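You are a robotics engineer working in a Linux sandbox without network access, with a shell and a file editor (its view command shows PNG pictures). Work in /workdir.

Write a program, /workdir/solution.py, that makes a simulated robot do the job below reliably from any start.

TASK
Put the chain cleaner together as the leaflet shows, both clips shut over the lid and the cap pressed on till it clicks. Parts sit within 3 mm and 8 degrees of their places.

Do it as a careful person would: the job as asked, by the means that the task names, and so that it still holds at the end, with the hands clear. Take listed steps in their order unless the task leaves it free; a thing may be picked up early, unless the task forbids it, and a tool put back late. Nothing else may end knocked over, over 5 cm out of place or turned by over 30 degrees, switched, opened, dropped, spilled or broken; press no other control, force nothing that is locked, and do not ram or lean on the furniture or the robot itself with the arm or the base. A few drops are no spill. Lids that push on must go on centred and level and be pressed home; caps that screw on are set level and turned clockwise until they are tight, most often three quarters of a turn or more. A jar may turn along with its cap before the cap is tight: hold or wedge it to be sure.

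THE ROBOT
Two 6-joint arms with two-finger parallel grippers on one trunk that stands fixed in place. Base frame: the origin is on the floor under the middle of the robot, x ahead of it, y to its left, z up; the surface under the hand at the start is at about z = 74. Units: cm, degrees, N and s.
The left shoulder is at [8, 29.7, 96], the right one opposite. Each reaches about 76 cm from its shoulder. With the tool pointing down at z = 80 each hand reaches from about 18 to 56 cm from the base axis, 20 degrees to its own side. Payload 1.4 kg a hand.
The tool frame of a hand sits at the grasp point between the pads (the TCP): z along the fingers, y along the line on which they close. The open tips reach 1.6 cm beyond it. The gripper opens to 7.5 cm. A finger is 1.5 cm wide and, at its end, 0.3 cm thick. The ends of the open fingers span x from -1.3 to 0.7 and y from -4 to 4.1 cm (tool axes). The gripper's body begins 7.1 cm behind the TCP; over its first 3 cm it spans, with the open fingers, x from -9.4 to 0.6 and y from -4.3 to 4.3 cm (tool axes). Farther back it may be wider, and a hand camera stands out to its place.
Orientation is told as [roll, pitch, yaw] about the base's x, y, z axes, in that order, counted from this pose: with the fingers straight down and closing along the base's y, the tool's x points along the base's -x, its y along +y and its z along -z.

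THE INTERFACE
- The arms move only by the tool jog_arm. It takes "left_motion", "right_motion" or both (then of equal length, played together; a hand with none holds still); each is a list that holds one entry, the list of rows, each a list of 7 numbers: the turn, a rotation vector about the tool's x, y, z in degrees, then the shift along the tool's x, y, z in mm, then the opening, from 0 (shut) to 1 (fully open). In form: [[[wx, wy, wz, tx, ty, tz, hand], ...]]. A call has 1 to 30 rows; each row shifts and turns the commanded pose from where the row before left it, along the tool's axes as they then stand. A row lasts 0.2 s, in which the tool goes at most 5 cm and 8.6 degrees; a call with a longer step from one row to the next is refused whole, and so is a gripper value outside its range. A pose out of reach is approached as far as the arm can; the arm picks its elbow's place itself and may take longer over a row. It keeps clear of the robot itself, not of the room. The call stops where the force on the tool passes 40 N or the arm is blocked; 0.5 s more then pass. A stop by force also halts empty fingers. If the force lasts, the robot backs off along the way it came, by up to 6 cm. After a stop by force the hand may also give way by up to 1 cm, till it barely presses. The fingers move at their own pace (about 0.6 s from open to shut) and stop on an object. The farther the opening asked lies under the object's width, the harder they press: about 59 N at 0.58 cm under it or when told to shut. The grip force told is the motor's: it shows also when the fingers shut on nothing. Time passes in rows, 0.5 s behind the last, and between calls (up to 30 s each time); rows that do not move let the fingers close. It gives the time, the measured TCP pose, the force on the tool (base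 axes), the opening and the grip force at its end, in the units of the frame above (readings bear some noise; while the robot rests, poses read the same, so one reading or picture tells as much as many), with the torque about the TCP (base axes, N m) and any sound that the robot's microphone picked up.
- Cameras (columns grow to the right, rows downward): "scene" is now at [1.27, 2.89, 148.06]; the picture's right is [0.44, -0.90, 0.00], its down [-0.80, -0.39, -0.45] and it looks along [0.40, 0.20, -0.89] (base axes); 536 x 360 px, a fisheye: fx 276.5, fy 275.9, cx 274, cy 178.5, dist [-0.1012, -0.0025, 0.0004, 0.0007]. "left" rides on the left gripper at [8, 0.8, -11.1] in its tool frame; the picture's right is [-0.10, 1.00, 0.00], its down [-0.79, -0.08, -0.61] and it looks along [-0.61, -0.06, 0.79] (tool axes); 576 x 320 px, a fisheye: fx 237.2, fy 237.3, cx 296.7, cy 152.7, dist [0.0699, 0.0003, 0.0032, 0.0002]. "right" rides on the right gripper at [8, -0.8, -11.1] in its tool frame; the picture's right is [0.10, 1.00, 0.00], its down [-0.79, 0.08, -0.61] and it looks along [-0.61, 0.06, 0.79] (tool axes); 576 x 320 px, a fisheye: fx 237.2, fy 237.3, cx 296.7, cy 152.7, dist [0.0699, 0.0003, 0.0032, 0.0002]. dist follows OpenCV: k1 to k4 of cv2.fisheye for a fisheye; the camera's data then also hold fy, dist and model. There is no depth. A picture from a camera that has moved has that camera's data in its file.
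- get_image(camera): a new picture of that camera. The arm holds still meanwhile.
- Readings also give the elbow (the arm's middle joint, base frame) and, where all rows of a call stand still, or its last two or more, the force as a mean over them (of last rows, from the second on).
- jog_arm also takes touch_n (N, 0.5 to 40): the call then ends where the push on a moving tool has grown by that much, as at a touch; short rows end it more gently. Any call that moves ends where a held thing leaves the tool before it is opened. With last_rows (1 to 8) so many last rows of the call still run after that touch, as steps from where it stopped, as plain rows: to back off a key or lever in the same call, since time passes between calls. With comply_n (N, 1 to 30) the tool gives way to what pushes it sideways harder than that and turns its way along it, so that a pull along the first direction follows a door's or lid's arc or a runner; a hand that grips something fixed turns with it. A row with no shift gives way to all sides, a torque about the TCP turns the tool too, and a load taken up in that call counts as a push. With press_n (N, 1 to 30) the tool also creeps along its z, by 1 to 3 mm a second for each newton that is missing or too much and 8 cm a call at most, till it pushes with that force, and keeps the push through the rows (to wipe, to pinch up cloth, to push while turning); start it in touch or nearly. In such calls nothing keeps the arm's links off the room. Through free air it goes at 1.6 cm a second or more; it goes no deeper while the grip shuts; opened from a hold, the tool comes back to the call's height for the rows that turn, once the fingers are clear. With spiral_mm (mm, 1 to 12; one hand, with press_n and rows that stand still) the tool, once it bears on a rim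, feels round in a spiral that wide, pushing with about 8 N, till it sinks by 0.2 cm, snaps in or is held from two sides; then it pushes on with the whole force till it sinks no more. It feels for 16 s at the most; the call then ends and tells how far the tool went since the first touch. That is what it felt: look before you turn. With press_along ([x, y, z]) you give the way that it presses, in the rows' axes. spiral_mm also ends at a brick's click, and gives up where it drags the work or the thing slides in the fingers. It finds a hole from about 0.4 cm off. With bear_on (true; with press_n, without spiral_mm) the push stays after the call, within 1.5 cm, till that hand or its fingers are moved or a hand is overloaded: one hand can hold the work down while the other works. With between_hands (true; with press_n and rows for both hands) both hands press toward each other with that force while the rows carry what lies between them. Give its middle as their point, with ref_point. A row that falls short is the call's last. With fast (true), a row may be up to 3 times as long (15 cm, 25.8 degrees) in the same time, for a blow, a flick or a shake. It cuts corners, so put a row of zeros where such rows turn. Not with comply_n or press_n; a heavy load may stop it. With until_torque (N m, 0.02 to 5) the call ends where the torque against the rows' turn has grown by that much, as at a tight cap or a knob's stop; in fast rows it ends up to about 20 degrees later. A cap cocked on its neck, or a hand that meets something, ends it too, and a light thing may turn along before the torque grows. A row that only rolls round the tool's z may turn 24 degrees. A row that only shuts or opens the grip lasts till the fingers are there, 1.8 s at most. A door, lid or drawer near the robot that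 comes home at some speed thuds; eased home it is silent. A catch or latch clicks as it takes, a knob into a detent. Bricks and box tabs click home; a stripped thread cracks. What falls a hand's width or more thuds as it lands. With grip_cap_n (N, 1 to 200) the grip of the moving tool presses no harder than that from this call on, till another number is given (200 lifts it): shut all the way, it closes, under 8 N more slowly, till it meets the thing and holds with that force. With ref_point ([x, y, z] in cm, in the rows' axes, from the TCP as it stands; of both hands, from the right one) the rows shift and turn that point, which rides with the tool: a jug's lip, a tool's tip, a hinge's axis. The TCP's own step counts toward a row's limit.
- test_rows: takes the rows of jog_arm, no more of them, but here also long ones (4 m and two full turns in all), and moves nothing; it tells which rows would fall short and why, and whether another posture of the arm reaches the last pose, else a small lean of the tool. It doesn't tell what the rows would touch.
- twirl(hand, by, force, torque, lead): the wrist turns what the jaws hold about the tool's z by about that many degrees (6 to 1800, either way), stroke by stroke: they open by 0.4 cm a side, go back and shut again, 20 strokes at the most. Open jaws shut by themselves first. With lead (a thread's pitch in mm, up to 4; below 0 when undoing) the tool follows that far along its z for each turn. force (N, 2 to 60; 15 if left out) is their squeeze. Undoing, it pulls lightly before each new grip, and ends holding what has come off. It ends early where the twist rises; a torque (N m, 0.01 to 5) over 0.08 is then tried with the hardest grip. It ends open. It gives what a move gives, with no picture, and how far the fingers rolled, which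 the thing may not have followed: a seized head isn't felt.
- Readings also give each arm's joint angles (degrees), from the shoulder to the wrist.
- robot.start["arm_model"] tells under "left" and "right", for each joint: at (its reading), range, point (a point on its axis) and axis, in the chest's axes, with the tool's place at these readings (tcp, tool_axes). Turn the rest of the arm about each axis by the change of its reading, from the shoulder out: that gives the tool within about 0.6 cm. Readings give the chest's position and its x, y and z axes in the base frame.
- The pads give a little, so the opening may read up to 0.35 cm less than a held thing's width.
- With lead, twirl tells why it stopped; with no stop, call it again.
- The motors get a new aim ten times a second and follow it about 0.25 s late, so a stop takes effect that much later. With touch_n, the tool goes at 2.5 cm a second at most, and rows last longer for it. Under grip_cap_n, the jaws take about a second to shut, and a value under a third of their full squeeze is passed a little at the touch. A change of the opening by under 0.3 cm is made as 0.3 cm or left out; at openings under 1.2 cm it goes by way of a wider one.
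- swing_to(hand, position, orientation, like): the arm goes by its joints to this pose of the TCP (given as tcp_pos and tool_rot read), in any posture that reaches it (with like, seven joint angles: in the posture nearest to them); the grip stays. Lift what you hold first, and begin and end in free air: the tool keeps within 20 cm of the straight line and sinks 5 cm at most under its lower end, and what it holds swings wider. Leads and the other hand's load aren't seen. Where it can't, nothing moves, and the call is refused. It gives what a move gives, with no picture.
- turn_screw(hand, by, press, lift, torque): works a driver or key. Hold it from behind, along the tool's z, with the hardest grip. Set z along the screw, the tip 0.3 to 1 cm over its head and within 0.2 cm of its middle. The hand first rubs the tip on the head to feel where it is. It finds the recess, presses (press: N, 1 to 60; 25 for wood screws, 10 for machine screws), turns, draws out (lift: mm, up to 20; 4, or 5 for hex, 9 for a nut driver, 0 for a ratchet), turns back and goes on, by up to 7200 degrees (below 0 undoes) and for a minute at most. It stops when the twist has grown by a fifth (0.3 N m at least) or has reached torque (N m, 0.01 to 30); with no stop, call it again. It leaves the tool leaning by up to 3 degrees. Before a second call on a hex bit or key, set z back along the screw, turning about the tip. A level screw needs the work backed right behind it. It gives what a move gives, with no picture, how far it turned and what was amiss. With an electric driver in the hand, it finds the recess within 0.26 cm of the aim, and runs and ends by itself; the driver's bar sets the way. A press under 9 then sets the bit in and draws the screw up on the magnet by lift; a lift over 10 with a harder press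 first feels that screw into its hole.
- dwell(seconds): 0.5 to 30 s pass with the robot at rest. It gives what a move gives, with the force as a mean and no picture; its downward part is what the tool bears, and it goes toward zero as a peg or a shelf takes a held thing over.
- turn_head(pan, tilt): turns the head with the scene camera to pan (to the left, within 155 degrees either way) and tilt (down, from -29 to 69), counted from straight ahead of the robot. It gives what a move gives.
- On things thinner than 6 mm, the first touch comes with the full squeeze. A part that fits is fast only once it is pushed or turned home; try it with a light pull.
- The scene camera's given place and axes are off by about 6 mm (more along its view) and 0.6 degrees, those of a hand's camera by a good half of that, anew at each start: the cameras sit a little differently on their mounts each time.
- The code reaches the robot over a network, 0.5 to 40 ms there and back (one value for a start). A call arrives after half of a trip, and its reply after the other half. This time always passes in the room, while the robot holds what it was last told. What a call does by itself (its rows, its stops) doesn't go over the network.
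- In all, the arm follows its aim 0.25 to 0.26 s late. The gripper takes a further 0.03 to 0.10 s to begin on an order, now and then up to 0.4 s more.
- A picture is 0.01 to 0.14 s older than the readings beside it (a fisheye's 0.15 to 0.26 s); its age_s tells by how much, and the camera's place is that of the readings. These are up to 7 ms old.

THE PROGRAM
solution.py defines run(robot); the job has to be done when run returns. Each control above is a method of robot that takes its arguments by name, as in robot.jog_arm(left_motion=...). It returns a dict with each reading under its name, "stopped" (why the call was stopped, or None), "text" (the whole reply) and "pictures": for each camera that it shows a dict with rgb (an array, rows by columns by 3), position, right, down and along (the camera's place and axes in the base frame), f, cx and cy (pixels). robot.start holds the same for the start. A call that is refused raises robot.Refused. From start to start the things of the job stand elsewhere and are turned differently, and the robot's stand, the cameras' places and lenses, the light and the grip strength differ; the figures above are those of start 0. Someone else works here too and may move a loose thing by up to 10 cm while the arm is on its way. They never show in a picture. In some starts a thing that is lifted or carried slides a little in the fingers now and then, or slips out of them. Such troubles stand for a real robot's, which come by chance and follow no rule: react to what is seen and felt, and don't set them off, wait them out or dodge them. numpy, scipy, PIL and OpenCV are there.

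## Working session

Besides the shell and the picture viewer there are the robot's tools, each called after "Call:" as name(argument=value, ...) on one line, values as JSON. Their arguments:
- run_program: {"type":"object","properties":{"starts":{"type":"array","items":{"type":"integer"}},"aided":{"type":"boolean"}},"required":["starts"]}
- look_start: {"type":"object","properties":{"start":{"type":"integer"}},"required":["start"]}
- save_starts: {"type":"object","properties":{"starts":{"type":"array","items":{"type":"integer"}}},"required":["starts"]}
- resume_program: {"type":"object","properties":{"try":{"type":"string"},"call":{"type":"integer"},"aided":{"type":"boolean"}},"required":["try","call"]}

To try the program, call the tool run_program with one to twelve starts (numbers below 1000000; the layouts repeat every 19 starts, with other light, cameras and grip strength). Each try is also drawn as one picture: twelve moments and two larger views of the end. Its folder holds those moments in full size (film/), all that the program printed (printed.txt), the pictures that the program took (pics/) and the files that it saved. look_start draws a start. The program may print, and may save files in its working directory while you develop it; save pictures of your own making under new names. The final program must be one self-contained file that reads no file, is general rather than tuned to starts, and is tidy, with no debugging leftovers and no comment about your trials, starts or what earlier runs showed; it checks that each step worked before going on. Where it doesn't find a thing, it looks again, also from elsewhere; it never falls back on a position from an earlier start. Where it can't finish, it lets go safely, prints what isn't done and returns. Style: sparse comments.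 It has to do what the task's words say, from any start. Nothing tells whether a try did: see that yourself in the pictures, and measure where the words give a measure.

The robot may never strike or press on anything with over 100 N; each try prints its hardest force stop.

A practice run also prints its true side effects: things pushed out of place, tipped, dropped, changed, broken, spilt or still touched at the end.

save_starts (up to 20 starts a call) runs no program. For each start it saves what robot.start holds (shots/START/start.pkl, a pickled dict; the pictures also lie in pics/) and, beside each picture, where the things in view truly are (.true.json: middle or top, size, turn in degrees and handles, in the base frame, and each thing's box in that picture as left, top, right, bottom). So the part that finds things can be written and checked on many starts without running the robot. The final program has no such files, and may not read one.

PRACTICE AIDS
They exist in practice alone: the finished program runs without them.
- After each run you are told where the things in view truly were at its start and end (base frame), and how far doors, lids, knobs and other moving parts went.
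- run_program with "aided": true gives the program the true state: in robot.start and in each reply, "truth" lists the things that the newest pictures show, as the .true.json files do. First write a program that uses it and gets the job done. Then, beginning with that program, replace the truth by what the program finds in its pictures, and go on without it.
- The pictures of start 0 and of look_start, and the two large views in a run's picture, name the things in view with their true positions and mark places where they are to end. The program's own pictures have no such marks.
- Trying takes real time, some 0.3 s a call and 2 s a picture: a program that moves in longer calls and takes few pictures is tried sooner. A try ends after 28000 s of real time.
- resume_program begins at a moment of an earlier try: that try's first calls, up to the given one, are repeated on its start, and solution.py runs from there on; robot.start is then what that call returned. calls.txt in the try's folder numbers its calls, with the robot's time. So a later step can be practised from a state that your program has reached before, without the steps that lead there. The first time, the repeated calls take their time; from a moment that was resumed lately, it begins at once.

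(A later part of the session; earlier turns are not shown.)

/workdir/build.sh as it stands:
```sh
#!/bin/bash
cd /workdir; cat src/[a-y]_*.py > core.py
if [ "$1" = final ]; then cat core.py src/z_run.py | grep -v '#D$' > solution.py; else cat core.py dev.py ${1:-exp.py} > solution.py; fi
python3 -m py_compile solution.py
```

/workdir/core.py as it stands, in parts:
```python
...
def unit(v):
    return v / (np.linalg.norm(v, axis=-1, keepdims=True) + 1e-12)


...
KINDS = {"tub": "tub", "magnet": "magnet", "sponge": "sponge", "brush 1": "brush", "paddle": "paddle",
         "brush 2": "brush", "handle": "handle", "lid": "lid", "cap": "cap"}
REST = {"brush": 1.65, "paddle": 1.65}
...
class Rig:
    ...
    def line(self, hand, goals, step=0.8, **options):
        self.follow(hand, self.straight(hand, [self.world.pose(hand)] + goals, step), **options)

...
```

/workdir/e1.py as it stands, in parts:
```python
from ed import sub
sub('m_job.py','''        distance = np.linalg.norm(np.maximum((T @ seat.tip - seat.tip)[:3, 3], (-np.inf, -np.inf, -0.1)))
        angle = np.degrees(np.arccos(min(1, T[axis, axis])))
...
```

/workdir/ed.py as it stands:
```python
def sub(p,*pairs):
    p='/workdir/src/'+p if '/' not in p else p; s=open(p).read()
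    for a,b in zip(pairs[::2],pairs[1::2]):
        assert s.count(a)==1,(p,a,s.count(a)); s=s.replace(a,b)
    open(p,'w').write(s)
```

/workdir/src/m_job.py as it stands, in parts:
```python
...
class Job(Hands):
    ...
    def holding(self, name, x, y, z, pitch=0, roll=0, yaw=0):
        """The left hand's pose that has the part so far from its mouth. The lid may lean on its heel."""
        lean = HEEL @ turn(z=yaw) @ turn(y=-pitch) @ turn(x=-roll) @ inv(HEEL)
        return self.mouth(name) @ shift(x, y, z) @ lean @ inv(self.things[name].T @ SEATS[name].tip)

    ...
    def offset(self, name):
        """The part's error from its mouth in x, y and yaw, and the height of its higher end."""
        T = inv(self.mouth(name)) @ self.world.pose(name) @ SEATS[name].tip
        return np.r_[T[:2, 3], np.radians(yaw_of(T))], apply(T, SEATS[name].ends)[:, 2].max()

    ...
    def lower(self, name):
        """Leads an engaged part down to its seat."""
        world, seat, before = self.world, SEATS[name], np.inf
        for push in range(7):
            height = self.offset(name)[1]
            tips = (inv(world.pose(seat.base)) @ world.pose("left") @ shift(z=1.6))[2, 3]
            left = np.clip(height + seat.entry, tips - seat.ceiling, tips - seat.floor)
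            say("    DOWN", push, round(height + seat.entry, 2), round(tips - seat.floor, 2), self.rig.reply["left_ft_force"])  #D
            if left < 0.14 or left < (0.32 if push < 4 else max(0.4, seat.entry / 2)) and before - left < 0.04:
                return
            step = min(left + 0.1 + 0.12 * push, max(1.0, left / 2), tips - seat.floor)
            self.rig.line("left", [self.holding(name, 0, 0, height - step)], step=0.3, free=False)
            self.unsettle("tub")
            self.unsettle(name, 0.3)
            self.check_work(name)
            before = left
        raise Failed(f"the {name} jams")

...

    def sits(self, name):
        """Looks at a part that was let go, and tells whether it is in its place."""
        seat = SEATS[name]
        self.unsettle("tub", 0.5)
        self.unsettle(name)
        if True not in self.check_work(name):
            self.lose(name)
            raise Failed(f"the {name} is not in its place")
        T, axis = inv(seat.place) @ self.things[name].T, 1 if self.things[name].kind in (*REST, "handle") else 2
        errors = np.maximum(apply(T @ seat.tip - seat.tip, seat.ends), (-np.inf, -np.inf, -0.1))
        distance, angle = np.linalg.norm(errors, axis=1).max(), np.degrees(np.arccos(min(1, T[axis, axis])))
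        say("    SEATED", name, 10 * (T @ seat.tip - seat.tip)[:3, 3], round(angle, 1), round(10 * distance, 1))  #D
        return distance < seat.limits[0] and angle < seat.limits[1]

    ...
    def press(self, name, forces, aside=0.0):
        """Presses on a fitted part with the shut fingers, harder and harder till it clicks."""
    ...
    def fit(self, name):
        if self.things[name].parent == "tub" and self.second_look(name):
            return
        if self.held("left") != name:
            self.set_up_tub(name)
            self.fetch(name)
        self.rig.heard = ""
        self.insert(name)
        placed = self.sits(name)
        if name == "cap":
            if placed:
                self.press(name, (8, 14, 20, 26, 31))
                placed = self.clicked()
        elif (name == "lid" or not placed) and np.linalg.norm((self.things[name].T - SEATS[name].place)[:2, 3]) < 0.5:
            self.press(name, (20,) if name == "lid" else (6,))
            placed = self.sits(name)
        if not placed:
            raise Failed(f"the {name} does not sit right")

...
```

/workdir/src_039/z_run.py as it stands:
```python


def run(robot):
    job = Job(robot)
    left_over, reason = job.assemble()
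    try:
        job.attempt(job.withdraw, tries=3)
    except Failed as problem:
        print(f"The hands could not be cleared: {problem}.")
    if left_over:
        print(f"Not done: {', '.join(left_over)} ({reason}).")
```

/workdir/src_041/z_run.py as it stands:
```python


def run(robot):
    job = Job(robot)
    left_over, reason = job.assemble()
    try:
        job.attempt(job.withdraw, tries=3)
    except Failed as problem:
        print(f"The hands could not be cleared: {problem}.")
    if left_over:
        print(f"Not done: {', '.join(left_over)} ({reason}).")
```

```bash
cd /workdir && cp -r src src_043 && python3 - <<'E'
from ed import sub
sub('m_job.py',
'''            self.rig.line("left", [self.holding(name, 0, 0, height - step)], step=0.3, free=False)
''',
'''            way = [(0, 0, height - step)]
            if push > 2 and before - left < 0.04 and left > 0.4:  # caught on a ledge
                x, y = -0.07 * unit(self.offset(name)[0][:2])
                way = [(x, y, height + 0.2), (x, y, height - step)]
            self.rig.line("left", [self.holding(name, *point) for point in way], step=0.3, free=False)
''',
'for push in range(7):','for push in range(8):',
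'def sits(self, name):','def sits(self, name, slack=1.0):',
'return distance < seat.limits[0] and','return distance < slack * seat.limits[0] and',
'''            self.press(name, (20,) if name == "lid" else (6,))
            placed = self.sits(name)
''','''            self.press(name, (20,) if name == "lid" else (6,))
            placed = self.sits(name, 1.45 if KINDS[name] in REST else 1)  # a seated wheel is half hidden
''')
E
grep -n "^REST\|^def unit" -A2 src/*.py; cat exp.py; ./build.sh
```

```text
src/a_base.py:31:def unit(v):
src/a_base.py-32-    return v / (np.linalg.norm(v, axis=-1, keepdims=True) + 1e-12)
src/a_base.py-33-
--
src/g_world.py:7:REST = {"brush": 1.65, "paddle": 1.65}
src/g_world.py-8-FALLEN = {"sponge": [shift(z=0.94) @ turn(y=90) @ shift(z=-2.69), shift(z=1.76) @ turn(x=90) @ shift(z=-2.69)],
src/g_world.py-9-          "brush": [shift(z=1.77) @ turn(x=46), shift(z=1.77) @ turn(x=-46)]}
def verdict(job):
    job.rig.turn_head(28, 60); job.rig.look('scene'); tr = true_things(job.rig.robot.truth)
    if 'tub' not in tr: return say('VERDICT no truth')
    u = tr['tub']; R = turn(z=-u[1])[:3, :3]; bad = []
    for n in SEATS:
        place = SEATS[n].place if n != 'cap' else SEATS['lid'].place @ SEATS['cap'].place
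        want = apply(place, np.array(_MID.get(KINDS[n], (0, 0, 0.))))
        c = [(10 * (R @ (t[0] - u[0]) + _MID["tub"] - want), t[2]) for k, t in tr.items() if KINDS[k] == KINDS[n]]
        bad.append(f'{n} {min(c, key=lambda e: np.linalg.norm(e[0]))}' if c else n + ' unseen')
    say('VERDICT', u, *bad)
def run(robot):
    job=begin(robot); t0=_time.process_time(); w0=_time.time()
    try:
        left_over, reason = job.assemble()
        job.attempt(job.withdraw, tries=3)
        say('ALL DONE' if not left_over else f'NOT DONE {left_over} {reason}')
        verdict(job)
    except Exception: say(_tb.format_exc())
    say('cpu',round(_time.process_time()-t0),'wall',round(_time.time()-w0),'calls',job.rig.robot.n)
    save()
```

```bash
cd /workdir && ./build.sh final && grep -n "say(\|checkpoint\|report(\|steered\|self.tell" solution.py; wc solution.py; python3 -m pyflakes solution.py 2>&1 | head
```

```text
593:    def arm_moved(self, hand, travel, steered):
594:        keep = np.exp(-0.07 * np.minimum(steered, 1) - travel / 15)
  2281  14300 117668 solution.py
python3.13: No module named pyflakes
```

Call:
run_program(starts=[85,86,90])

```text
start 85: the program ran to its end; ended at 1086 s after 590 calls; force stops 0; side effects: none; picture: runs/044_start85/film.png
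truly, at the start (base frame, cm): blue cleaner tub middle [49.6, 12.7, 76.4], turned 2.0 degrees; round magnet middle [57.0, -6.3, 75.1], turned -21.0 degrees; yellow sponge middle [39.0, 22.1, 76.7], turned -114.0 degrees; brush wheel middle [69.7, 25.5, 75.6], turned -2.0 degrees; paddle wheel middle [49.0, -9.7, 75.6], turned 146.0 degrees; brush wheel middle [65.7, 12.4, 75.6], turned 68.0 degrees; clear cleaner lid middle [68.9, -2.9, 75.8], turned -94.0 degrees; black handle middle [49.6, 29.9, 75.1], turned -98.0 degrees; orange filler cap middle [60.7, -18.0, 74.6], turned -96.0 degrees; twenty-one tooth sprocket middle [33.9, -24.6, 77.7], turned -107.0 degrees; sixteen tooth sprocket middle [45.1, -24.4, 77.7], turned -119.0 degrees; nineteen tooth sprocket middle [33.5, -36.0, 77.7], turned -104.0 degrees; fifteen tooth sprocket middle [44.1, -34.4, 77.7], turned -83.0 degrees; thirteen tooth sprocket middle [54.5, -25.2, 77.7], turned -112.0 degrees; sprocket board middle [43.7, -35.0, 76.0], turned -90.0 degrees; front orange clip middle [50.5, 9.8, 77.6], turned to 80.0 degrees (shut 0.0, open 80.0)
truly, at the end (base frame, cm): blue cleaner tub middle [37.5, 12.2, 76.4], turned -28.0 degrees; round magnet middle [41.3, 7.7, 75.5], turned -94.0 degrees; yellow sponge middle [43.3, 10.2, 77.1], turned 152.0 degrees; brush wheel middle [33.6, 15.6, 78.1], turned -28.0 degrees; paddle wheel middle [37.1, 13.7, 78.1], turned 152.0 degrees; brush wheel middle [40.5, 11.8, 78.1], turned 151.0 degrees; clear cleaner lid middle [38.0, 13.1, 80.0], turned -28.0 degrees; black handle middle [31.1, 9.3, 75.3], turned -29.0 degrees; orange filler cap middle [38.0, 13.1, 81.8], turned -19.0 degrees; seventeen tooth sprocket middle [33.3, -46.2, 77.7], turned -68.0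 degrees; nineteen tooth sprocket middle [33.5, -36.0, 77.7], turned -104.0 degrees; blue spacer middle [32.3, -55.7, 77.1], turned -90.0 degrees; blue spacer middle [38.7, -55.7, 77.1], turned -90.0 degrees; fourteen tooth sprocket middle [43.5, -44.6, 77.7], turned -74.0 degrees; twenty-one tooth sprocket middle [33.9, -24.6, 77.7], turned -107.0 degrees; fifteen tooth sprocket middle [44.1, -34.4, 77.7], turned -83.0 degrees
truly, parts that move: front orange clip turns from 0 (shut) to 80 (open) degrees: 80 at the start, -0 to 80.7 on the way, 0 at the end; back orange clip turns from 0 (shut) to 80 (open) degrees: 80 at the start, -0 to 80.6 on the way, 0 at the end

start 86: the program ran to its end; ended at 1162 s after 641 calls; force stops 0; side effects: none; picture: runs/044_start86/film.png
truly, at the start (base frame, cm): blue cleaner tub middle [52.5, 25.9, 76.4], turned 153.0 degrees; round magnet middle [49.9, 13.2, 75.1], turned 53.0 degrees; yellow sponge middle [41.6, -4.2, 76.7], turned 53.0 degrees; brush wheel middle [44.6, 10.3, 75.6], turned 7.0 degrees; paddle wheel middle [27.8, 7.8, 75.6], turned -83.0 degrees; brush wheel middle [60.3, 4.8, 75.6], turned -97.0 degrees; clear cleaner lid middle [70.2, 8.2, 75.8], turned -41.0 degrees; black handle middle [37.9, 30.2, 75.1], turned 153.0 degrees; orange filler cap middle [46.9, -13.3, 74.6], turned -49.0 degrees; back orange clip middle [49.4, 21.8, 77.6], turned to 80.0 degrees (shut 0.0, open 80.0); twenty-one tooth sprocket middle [55.5, -21.7, 77.7], turned -62.0 degrees; scrap tray middle [25.7, 41.0, 75.1], turned -45.0 degrees; front orange clip middle [53.0, 28.9, 77.6], turned to 80.0 degrees (shut 0.0, open 80.0); sixteen tooth sprocket middle [63.3, -13.6, 77.7], turned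 -74.0 degrees; new seal middle [17.1, 44.7, 74.5], turned -45.0 degrees; nineteen tooth sprocket middle [63.3, -30.0, 77.7], turned -59.0 degrees
truly, at the end (base frame, cm): blue cleaner tub middle [35.1, 21.0, 76.4], turned -16.0 degrees; round magnet middle [39.8, 17.4, 75.5], turned -114.0 degrees; yellow sponge middle [41.4, 20.4, 77.1], turned -16.0 degrees; brush wheel middle [30.6, 23.5, 78.1], turned -16.0 degrees; paddle wheel middle [34.4, 22.4, 78.1], turned -16.0 degrees; brush wheel middle [38.1, 21.3, 78.1], turned -16.0 degrees; clear cleaner lid middle [35.4, 22.1, 80.0], turned -16.0 degrees; black handle middle [29.5, 16.8, 75.3], turned -16.0 degrees; orange filler cap middle [35.4, 22.1, 81.8], turned -19.0 degrees; worn seal middle [22.8, 50.3, 74.5], turned -45.0 degrees; scrap tray middle [25.7, 41.0, 75.1], turned -45.0 degrees; leaflet middle [29.7, 72.9, 87.3], turned -45.0 degrees; back orange clip middle [37.0, 24.4, 78.7], turned to 0.0 degrees (shut 0.0, open 80.0); front orange clip middle [35.5, 19.2, 78.7], turned to 0.0 degrees (shut 0.0, open 80.0)
truly, parts that move: back orange clip turns from 0 (shut) to 80 (open) degrees: 80 at the start, -0 to 80.9 on the way, 0 at the end; front orange clip turns from 0 (shut) to 80 (open) degrees: 80 at the start, -0 to 81 on the way, 0 at the end

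start 90: the program ran to its end; ended at 1072 s after 642 calls; force stops 0; side effects: none; picture: runs/044_start90/film.png
truly, at the start (base frame, cm): blue cleaner tub middle [44.8, 26.8, 76.4], turned -179.0 degrees; round magnet middle [48.1, 13.3, 75.1], turned 70.0 degrees; yellow sponge middle [30.2, 20.7, 76.7], turned 32.0 degrees; brush wheel middle [35.1, 37.1, 75.6], turned 31.0 degrees; paddle wheel middle [52.4, 38.8, 75.6], turned 22.0 degrees; brush wheel middle [32.9, 49.8, 75.6], turned -43.0 degrees; clear cleaner lid middle [59.0, 8.3, 75.8], turned 72.0 degrees; black handle middle [55.1, 47.5, 75.1], turned -35.0 degrees; orange filler cap middle [45.0, 38.5, 74.6], turned -167.0 degrees; twenty-one tooth sprocket middle [23.9, -4.6, 77.7], turned -107.0 degrees; sixteen tooth sprocket middle [35.1, -4.4, 77.7], turned -119.0 degrees; front orange clip middle [43.8, 29.6, 77.6], turned to 80.0 degrees (shut 0.0, open 80.0); fifteen tooth sprocket middle [34.1, -14.4, 77.7], turned -83.0 degrees; nineteen tooth sprocket middle [23.5, -16.0, 77.7], turned -104.0 degrees; thirteen tooth sprocket middle [44.5, -5.2, 77.7], turned -112.0 degrees; sprocket board middle [33.7, -15.0, 76.0], turned -90.0 degrees
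truly, at the end (base frame, cm): blue cleaner tub middle [40.9, 24.7, 76.4], turned -9.0 degrees; round magnet middle [46.0, 21.8, 75.5], turned -59.0 degrees; yellow sponge middle [47.3, 24.9, 77.1], turned -9.0 degrees; brush wheel middle [43.9, 25.4, 78.1], turned -9.0 degrees; paddle wheel middle [40.1, 26.0, 78.1], turned -9.0 degrees; brush wheel middle [36.2, 26.6, 78.1], turned -9.0 degrees; clear cleaner lid middle [41.1, 25.8, 80.0], turned 171.0 degrees; black handle middle [35.9, 19.9, 75.3], turned -9.0 degrees; orange filler cap middle [41.1, 25.8, 81.8], turned 169.0 degrees; blue spacer middle [22.3, -35.7, 77.1], turned -90.0 degrees; blue spacer middle [28.7, -35.7, 77.1], turned -90.0 degrees; spacer board middle [28.7, -42.0, 75.7], turned -90.0 degrees; blue spacer middle [35.1, -35.7, 77.1], turned -90.0 degrees; seventeen tooth sprocket middle [23.3, -26.2, 77.7], turned -68.0 degrees; back orange clip middle [42.4, 28.4, 78.7], turned to 0.0 degrees (shut 0.0, open 80.0); fourteen tooth sprocket middle [33.5, -24.6, 77.7], turned -74.0 degrees
truly, parts that move: front orange clip turns from 0 (shut) to 80 (open) degrees: 80 at the start, -0 to 81.1 on the way, 0 at the end; back orange clip turns from 0 (shut) to 80 (open) degrees: 80 at the start, 0 to 81 on the way, 0 at the end
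```

```bash
cd /workdir; sed -n 1,63p src/c_models.py; grep -n "^PERIOD" src/*.py
```

```text
# The tub's x points to the sponge's end; the cup and the handle's slot are on its -y wall.
RIM = 4.8
NOTCHES = (-5.0, -1.1, 2.8)
CUP = (5.5, -3.27)
SLOT = -4.2
HINGE = (0.8, 2.7, 3.4)


def tub_model():
    pieces = [box(-7.5, 7.5, -2.2, 2.2, 0, 0.3), box(4.68, 5.02, -2.1, 2.1, 0, 3.6)] + tube(0.87, 1.16, 1.38, (*CUP, 0))
    xs = [-7.5] + [x + s * 0.37 for x in NOTCHES for s in (-1, 1)] + [7.5]
    for s in (-1, 1):
        pieces += [box(-7.5, 7.5, s * 1.9, s * 2.2, 0, 3.8), box(s * 7.2, s * 7.5, -2.2, 2.2, 0, 3.71),
                   box(SLOT + s * 0.95, SLOT + s * 1.25, -2.98, -2.1, 0, 2.52),
                   box(SLOT + s * 0.5, SLOT + s * 1.25, -2.98, -2.7, 0, 2.52)]
        pieces += [box(xs[i], xs[i + 1], s * 1.9, s * 2.2, 3.7, RIM) for i in (0, 2, 4, 6)]
        for k in (-1, 1):
            pieces += [box(s * 7.2, s * 7.5, k * 0.74, k * 2.2, 3.6, RIM),
                       box(HINGE[0] + s * 1.17, HINGE[0] + s * 1.44, k * 2.1, k * 2.82, 3.15, 3.6)]
    return [Solid("blue", pieces)]


def finger_model(side):
    def plate(*outline):
        return np.array([[x, side * y, z] for x, z in outline
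                         for y in (np.interp(z, (-5.5, 1.6), (0.34, -0.03)), np.interp(z, (-5.5, -1, 1.6), (2.62, 0.79, 0.33)))])

    pieces = [plate((0.55, 1.6), (-0.53, 1.6), (-3.09, -1), (0.575, -1)), plate((0.575, -1), (-3.09, -1), (-9.4, -5.5), (0.62, -5.5)),
              plate((-5, -2), (-9.6, -3.8), (-9.6, -5.5), (-5, -5.5)), box(-9.6, 0.6, side * 0.34, side * 2.62, -7, -5.5)]
    return [Solid("grey", pieces, keep=lambda p: (p[:, 2] > -5.2) & (p[:, 0] > -3.7))]


def drum(radius, half):
    return lathe([(radius, -half), (radius, half)], axis=1, n=24 if radius > 1 else 16)


def sponge_model(x=0.94, y=1.76):
    return [Solid("yellow", [box(-x, x, -y, y, 0.03, 5.34)])]


AXLE = [drum(0.44, 1.85), drum(0.29, 2.17)]
MODELS = {
    "tub": tub_model(),
    "tub hull": [Solid(None, [box(-7.8, 7.8, -2.5, 2.5, -0.2, RIM + 0.3)])],
    "clip": [Solid("orange", [box(-1.17, 1.17, -0.17, 0.12, -0.16, 2.26), box(-1.17, 1.17, -0.49, 0.6, 2.0, 2.26)],
                   keep=lambda p: np.abs(p[:, 0]) < 1.15)],
    "brush": [Solid("black", [drum(1.64, 0.88)]), Solid("pale", AXLE + [drum(0.75, 0.98)])],
    "paddle": [Solid("yellow", AXLE + [drum(1.64, 0.89)])],
    "blades": [Solid("yellow", AXLE + [drum(0.72, 0.95)] + [apply(turn(y=a), box(-1.66, 1.66, -0.9, 0.9, -0.11, 0.11))
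                                                           for a in range(0, 180, 36)])],
    "sponge": sponge_model(),
    "magnet": [Solid("steel", [lathe([(0.79, 2.05), (0.72, 2.19)])]), Solid("mirror", [lathe([(0.78, 0.02), (0.78, 2.05)])])],
    "cap": [Solid("orange", [lathe([(1.06, 0), (1.06, 1.15), (1.0, 1.26)])])],
    "handle": [Solid("gloss", [lathe([(0.79, -4.45), (1.11, -3.86), (1.0, 3.27), (0.76, 3.56)], (0, 0, 1.1), 1),
                               box(-0.43, 0.43, 3.3, 4.2, 0.13, 2.16), box(-0.85, 0.85, 4.13, 4.46, 0.13, 2.26)])],
    "lid": [Solid("clear", [box(-7.8, 7.8, s * 0.7, s * 2.48, 0, 1.08) for s in (-1, 1)] + [box(-7.5, 7.5, -2.19, 2.19, 0.9, 2.81)]),
            Solid("blue", [lathe([(0.65, 2.8), (0.65, 3.66)])])],
    "finger+": finger_model(1),
    "finger-": finger_model(-1),
    "palm": [Solid(None, [box(-9.6, 0.9, -4.5, 4.5, -9, -6), lathe([(3.2, -9), (3.2, -24)], (-4.4, 0, 0), n=10)])],
}
src/g_world.py:11:PERIOD = {"tub": 360, "handle": 360, "magnet": 0, "cap": 0}
```

View /workdir/runs/044_start90/film.png

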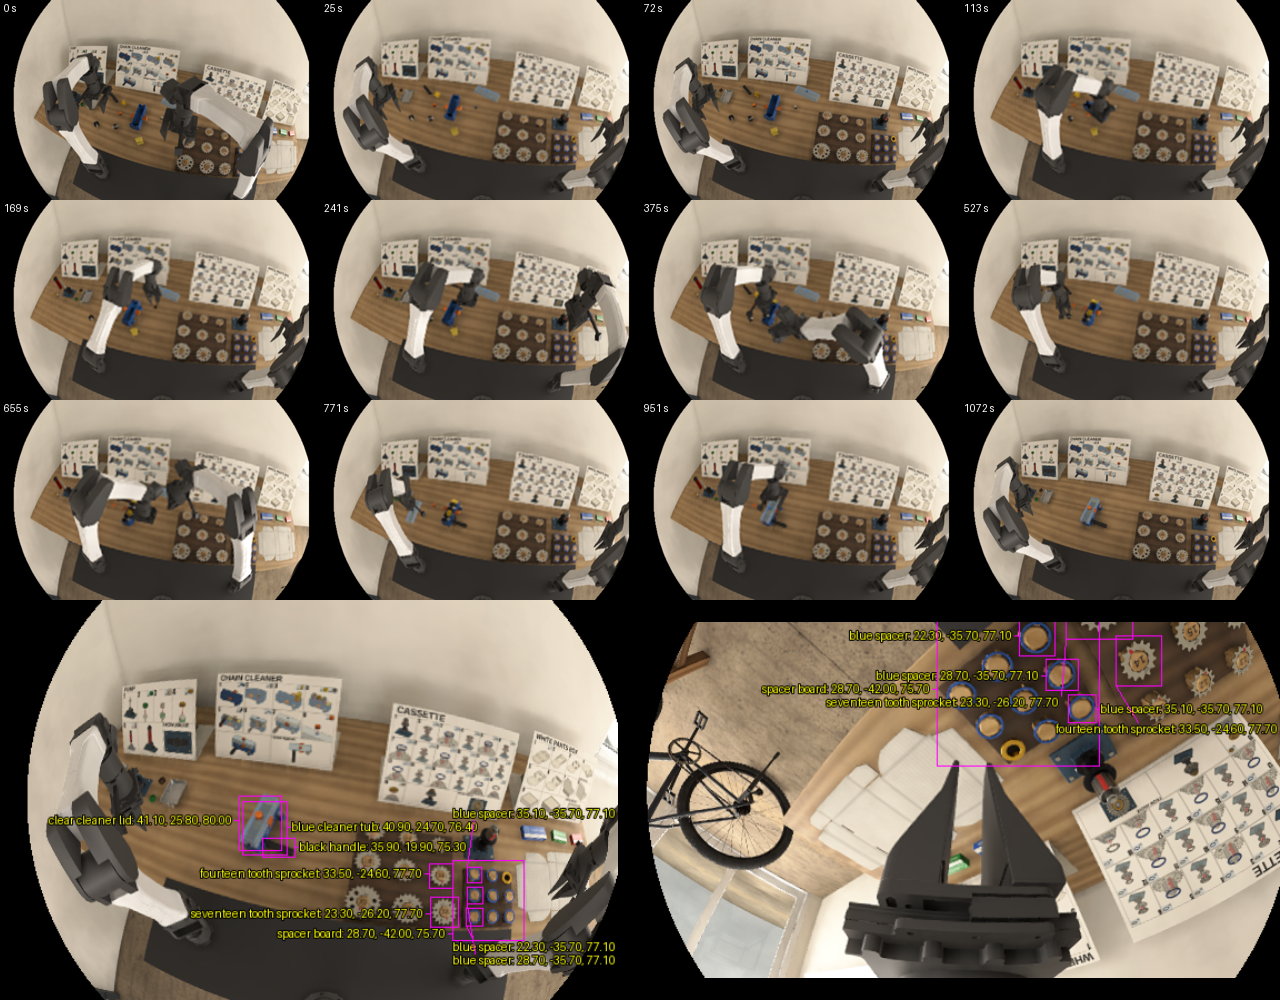

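```bash
cd /workdir && cp solution.py final_044.py && ./build.sh
```

```text
(no output)
```

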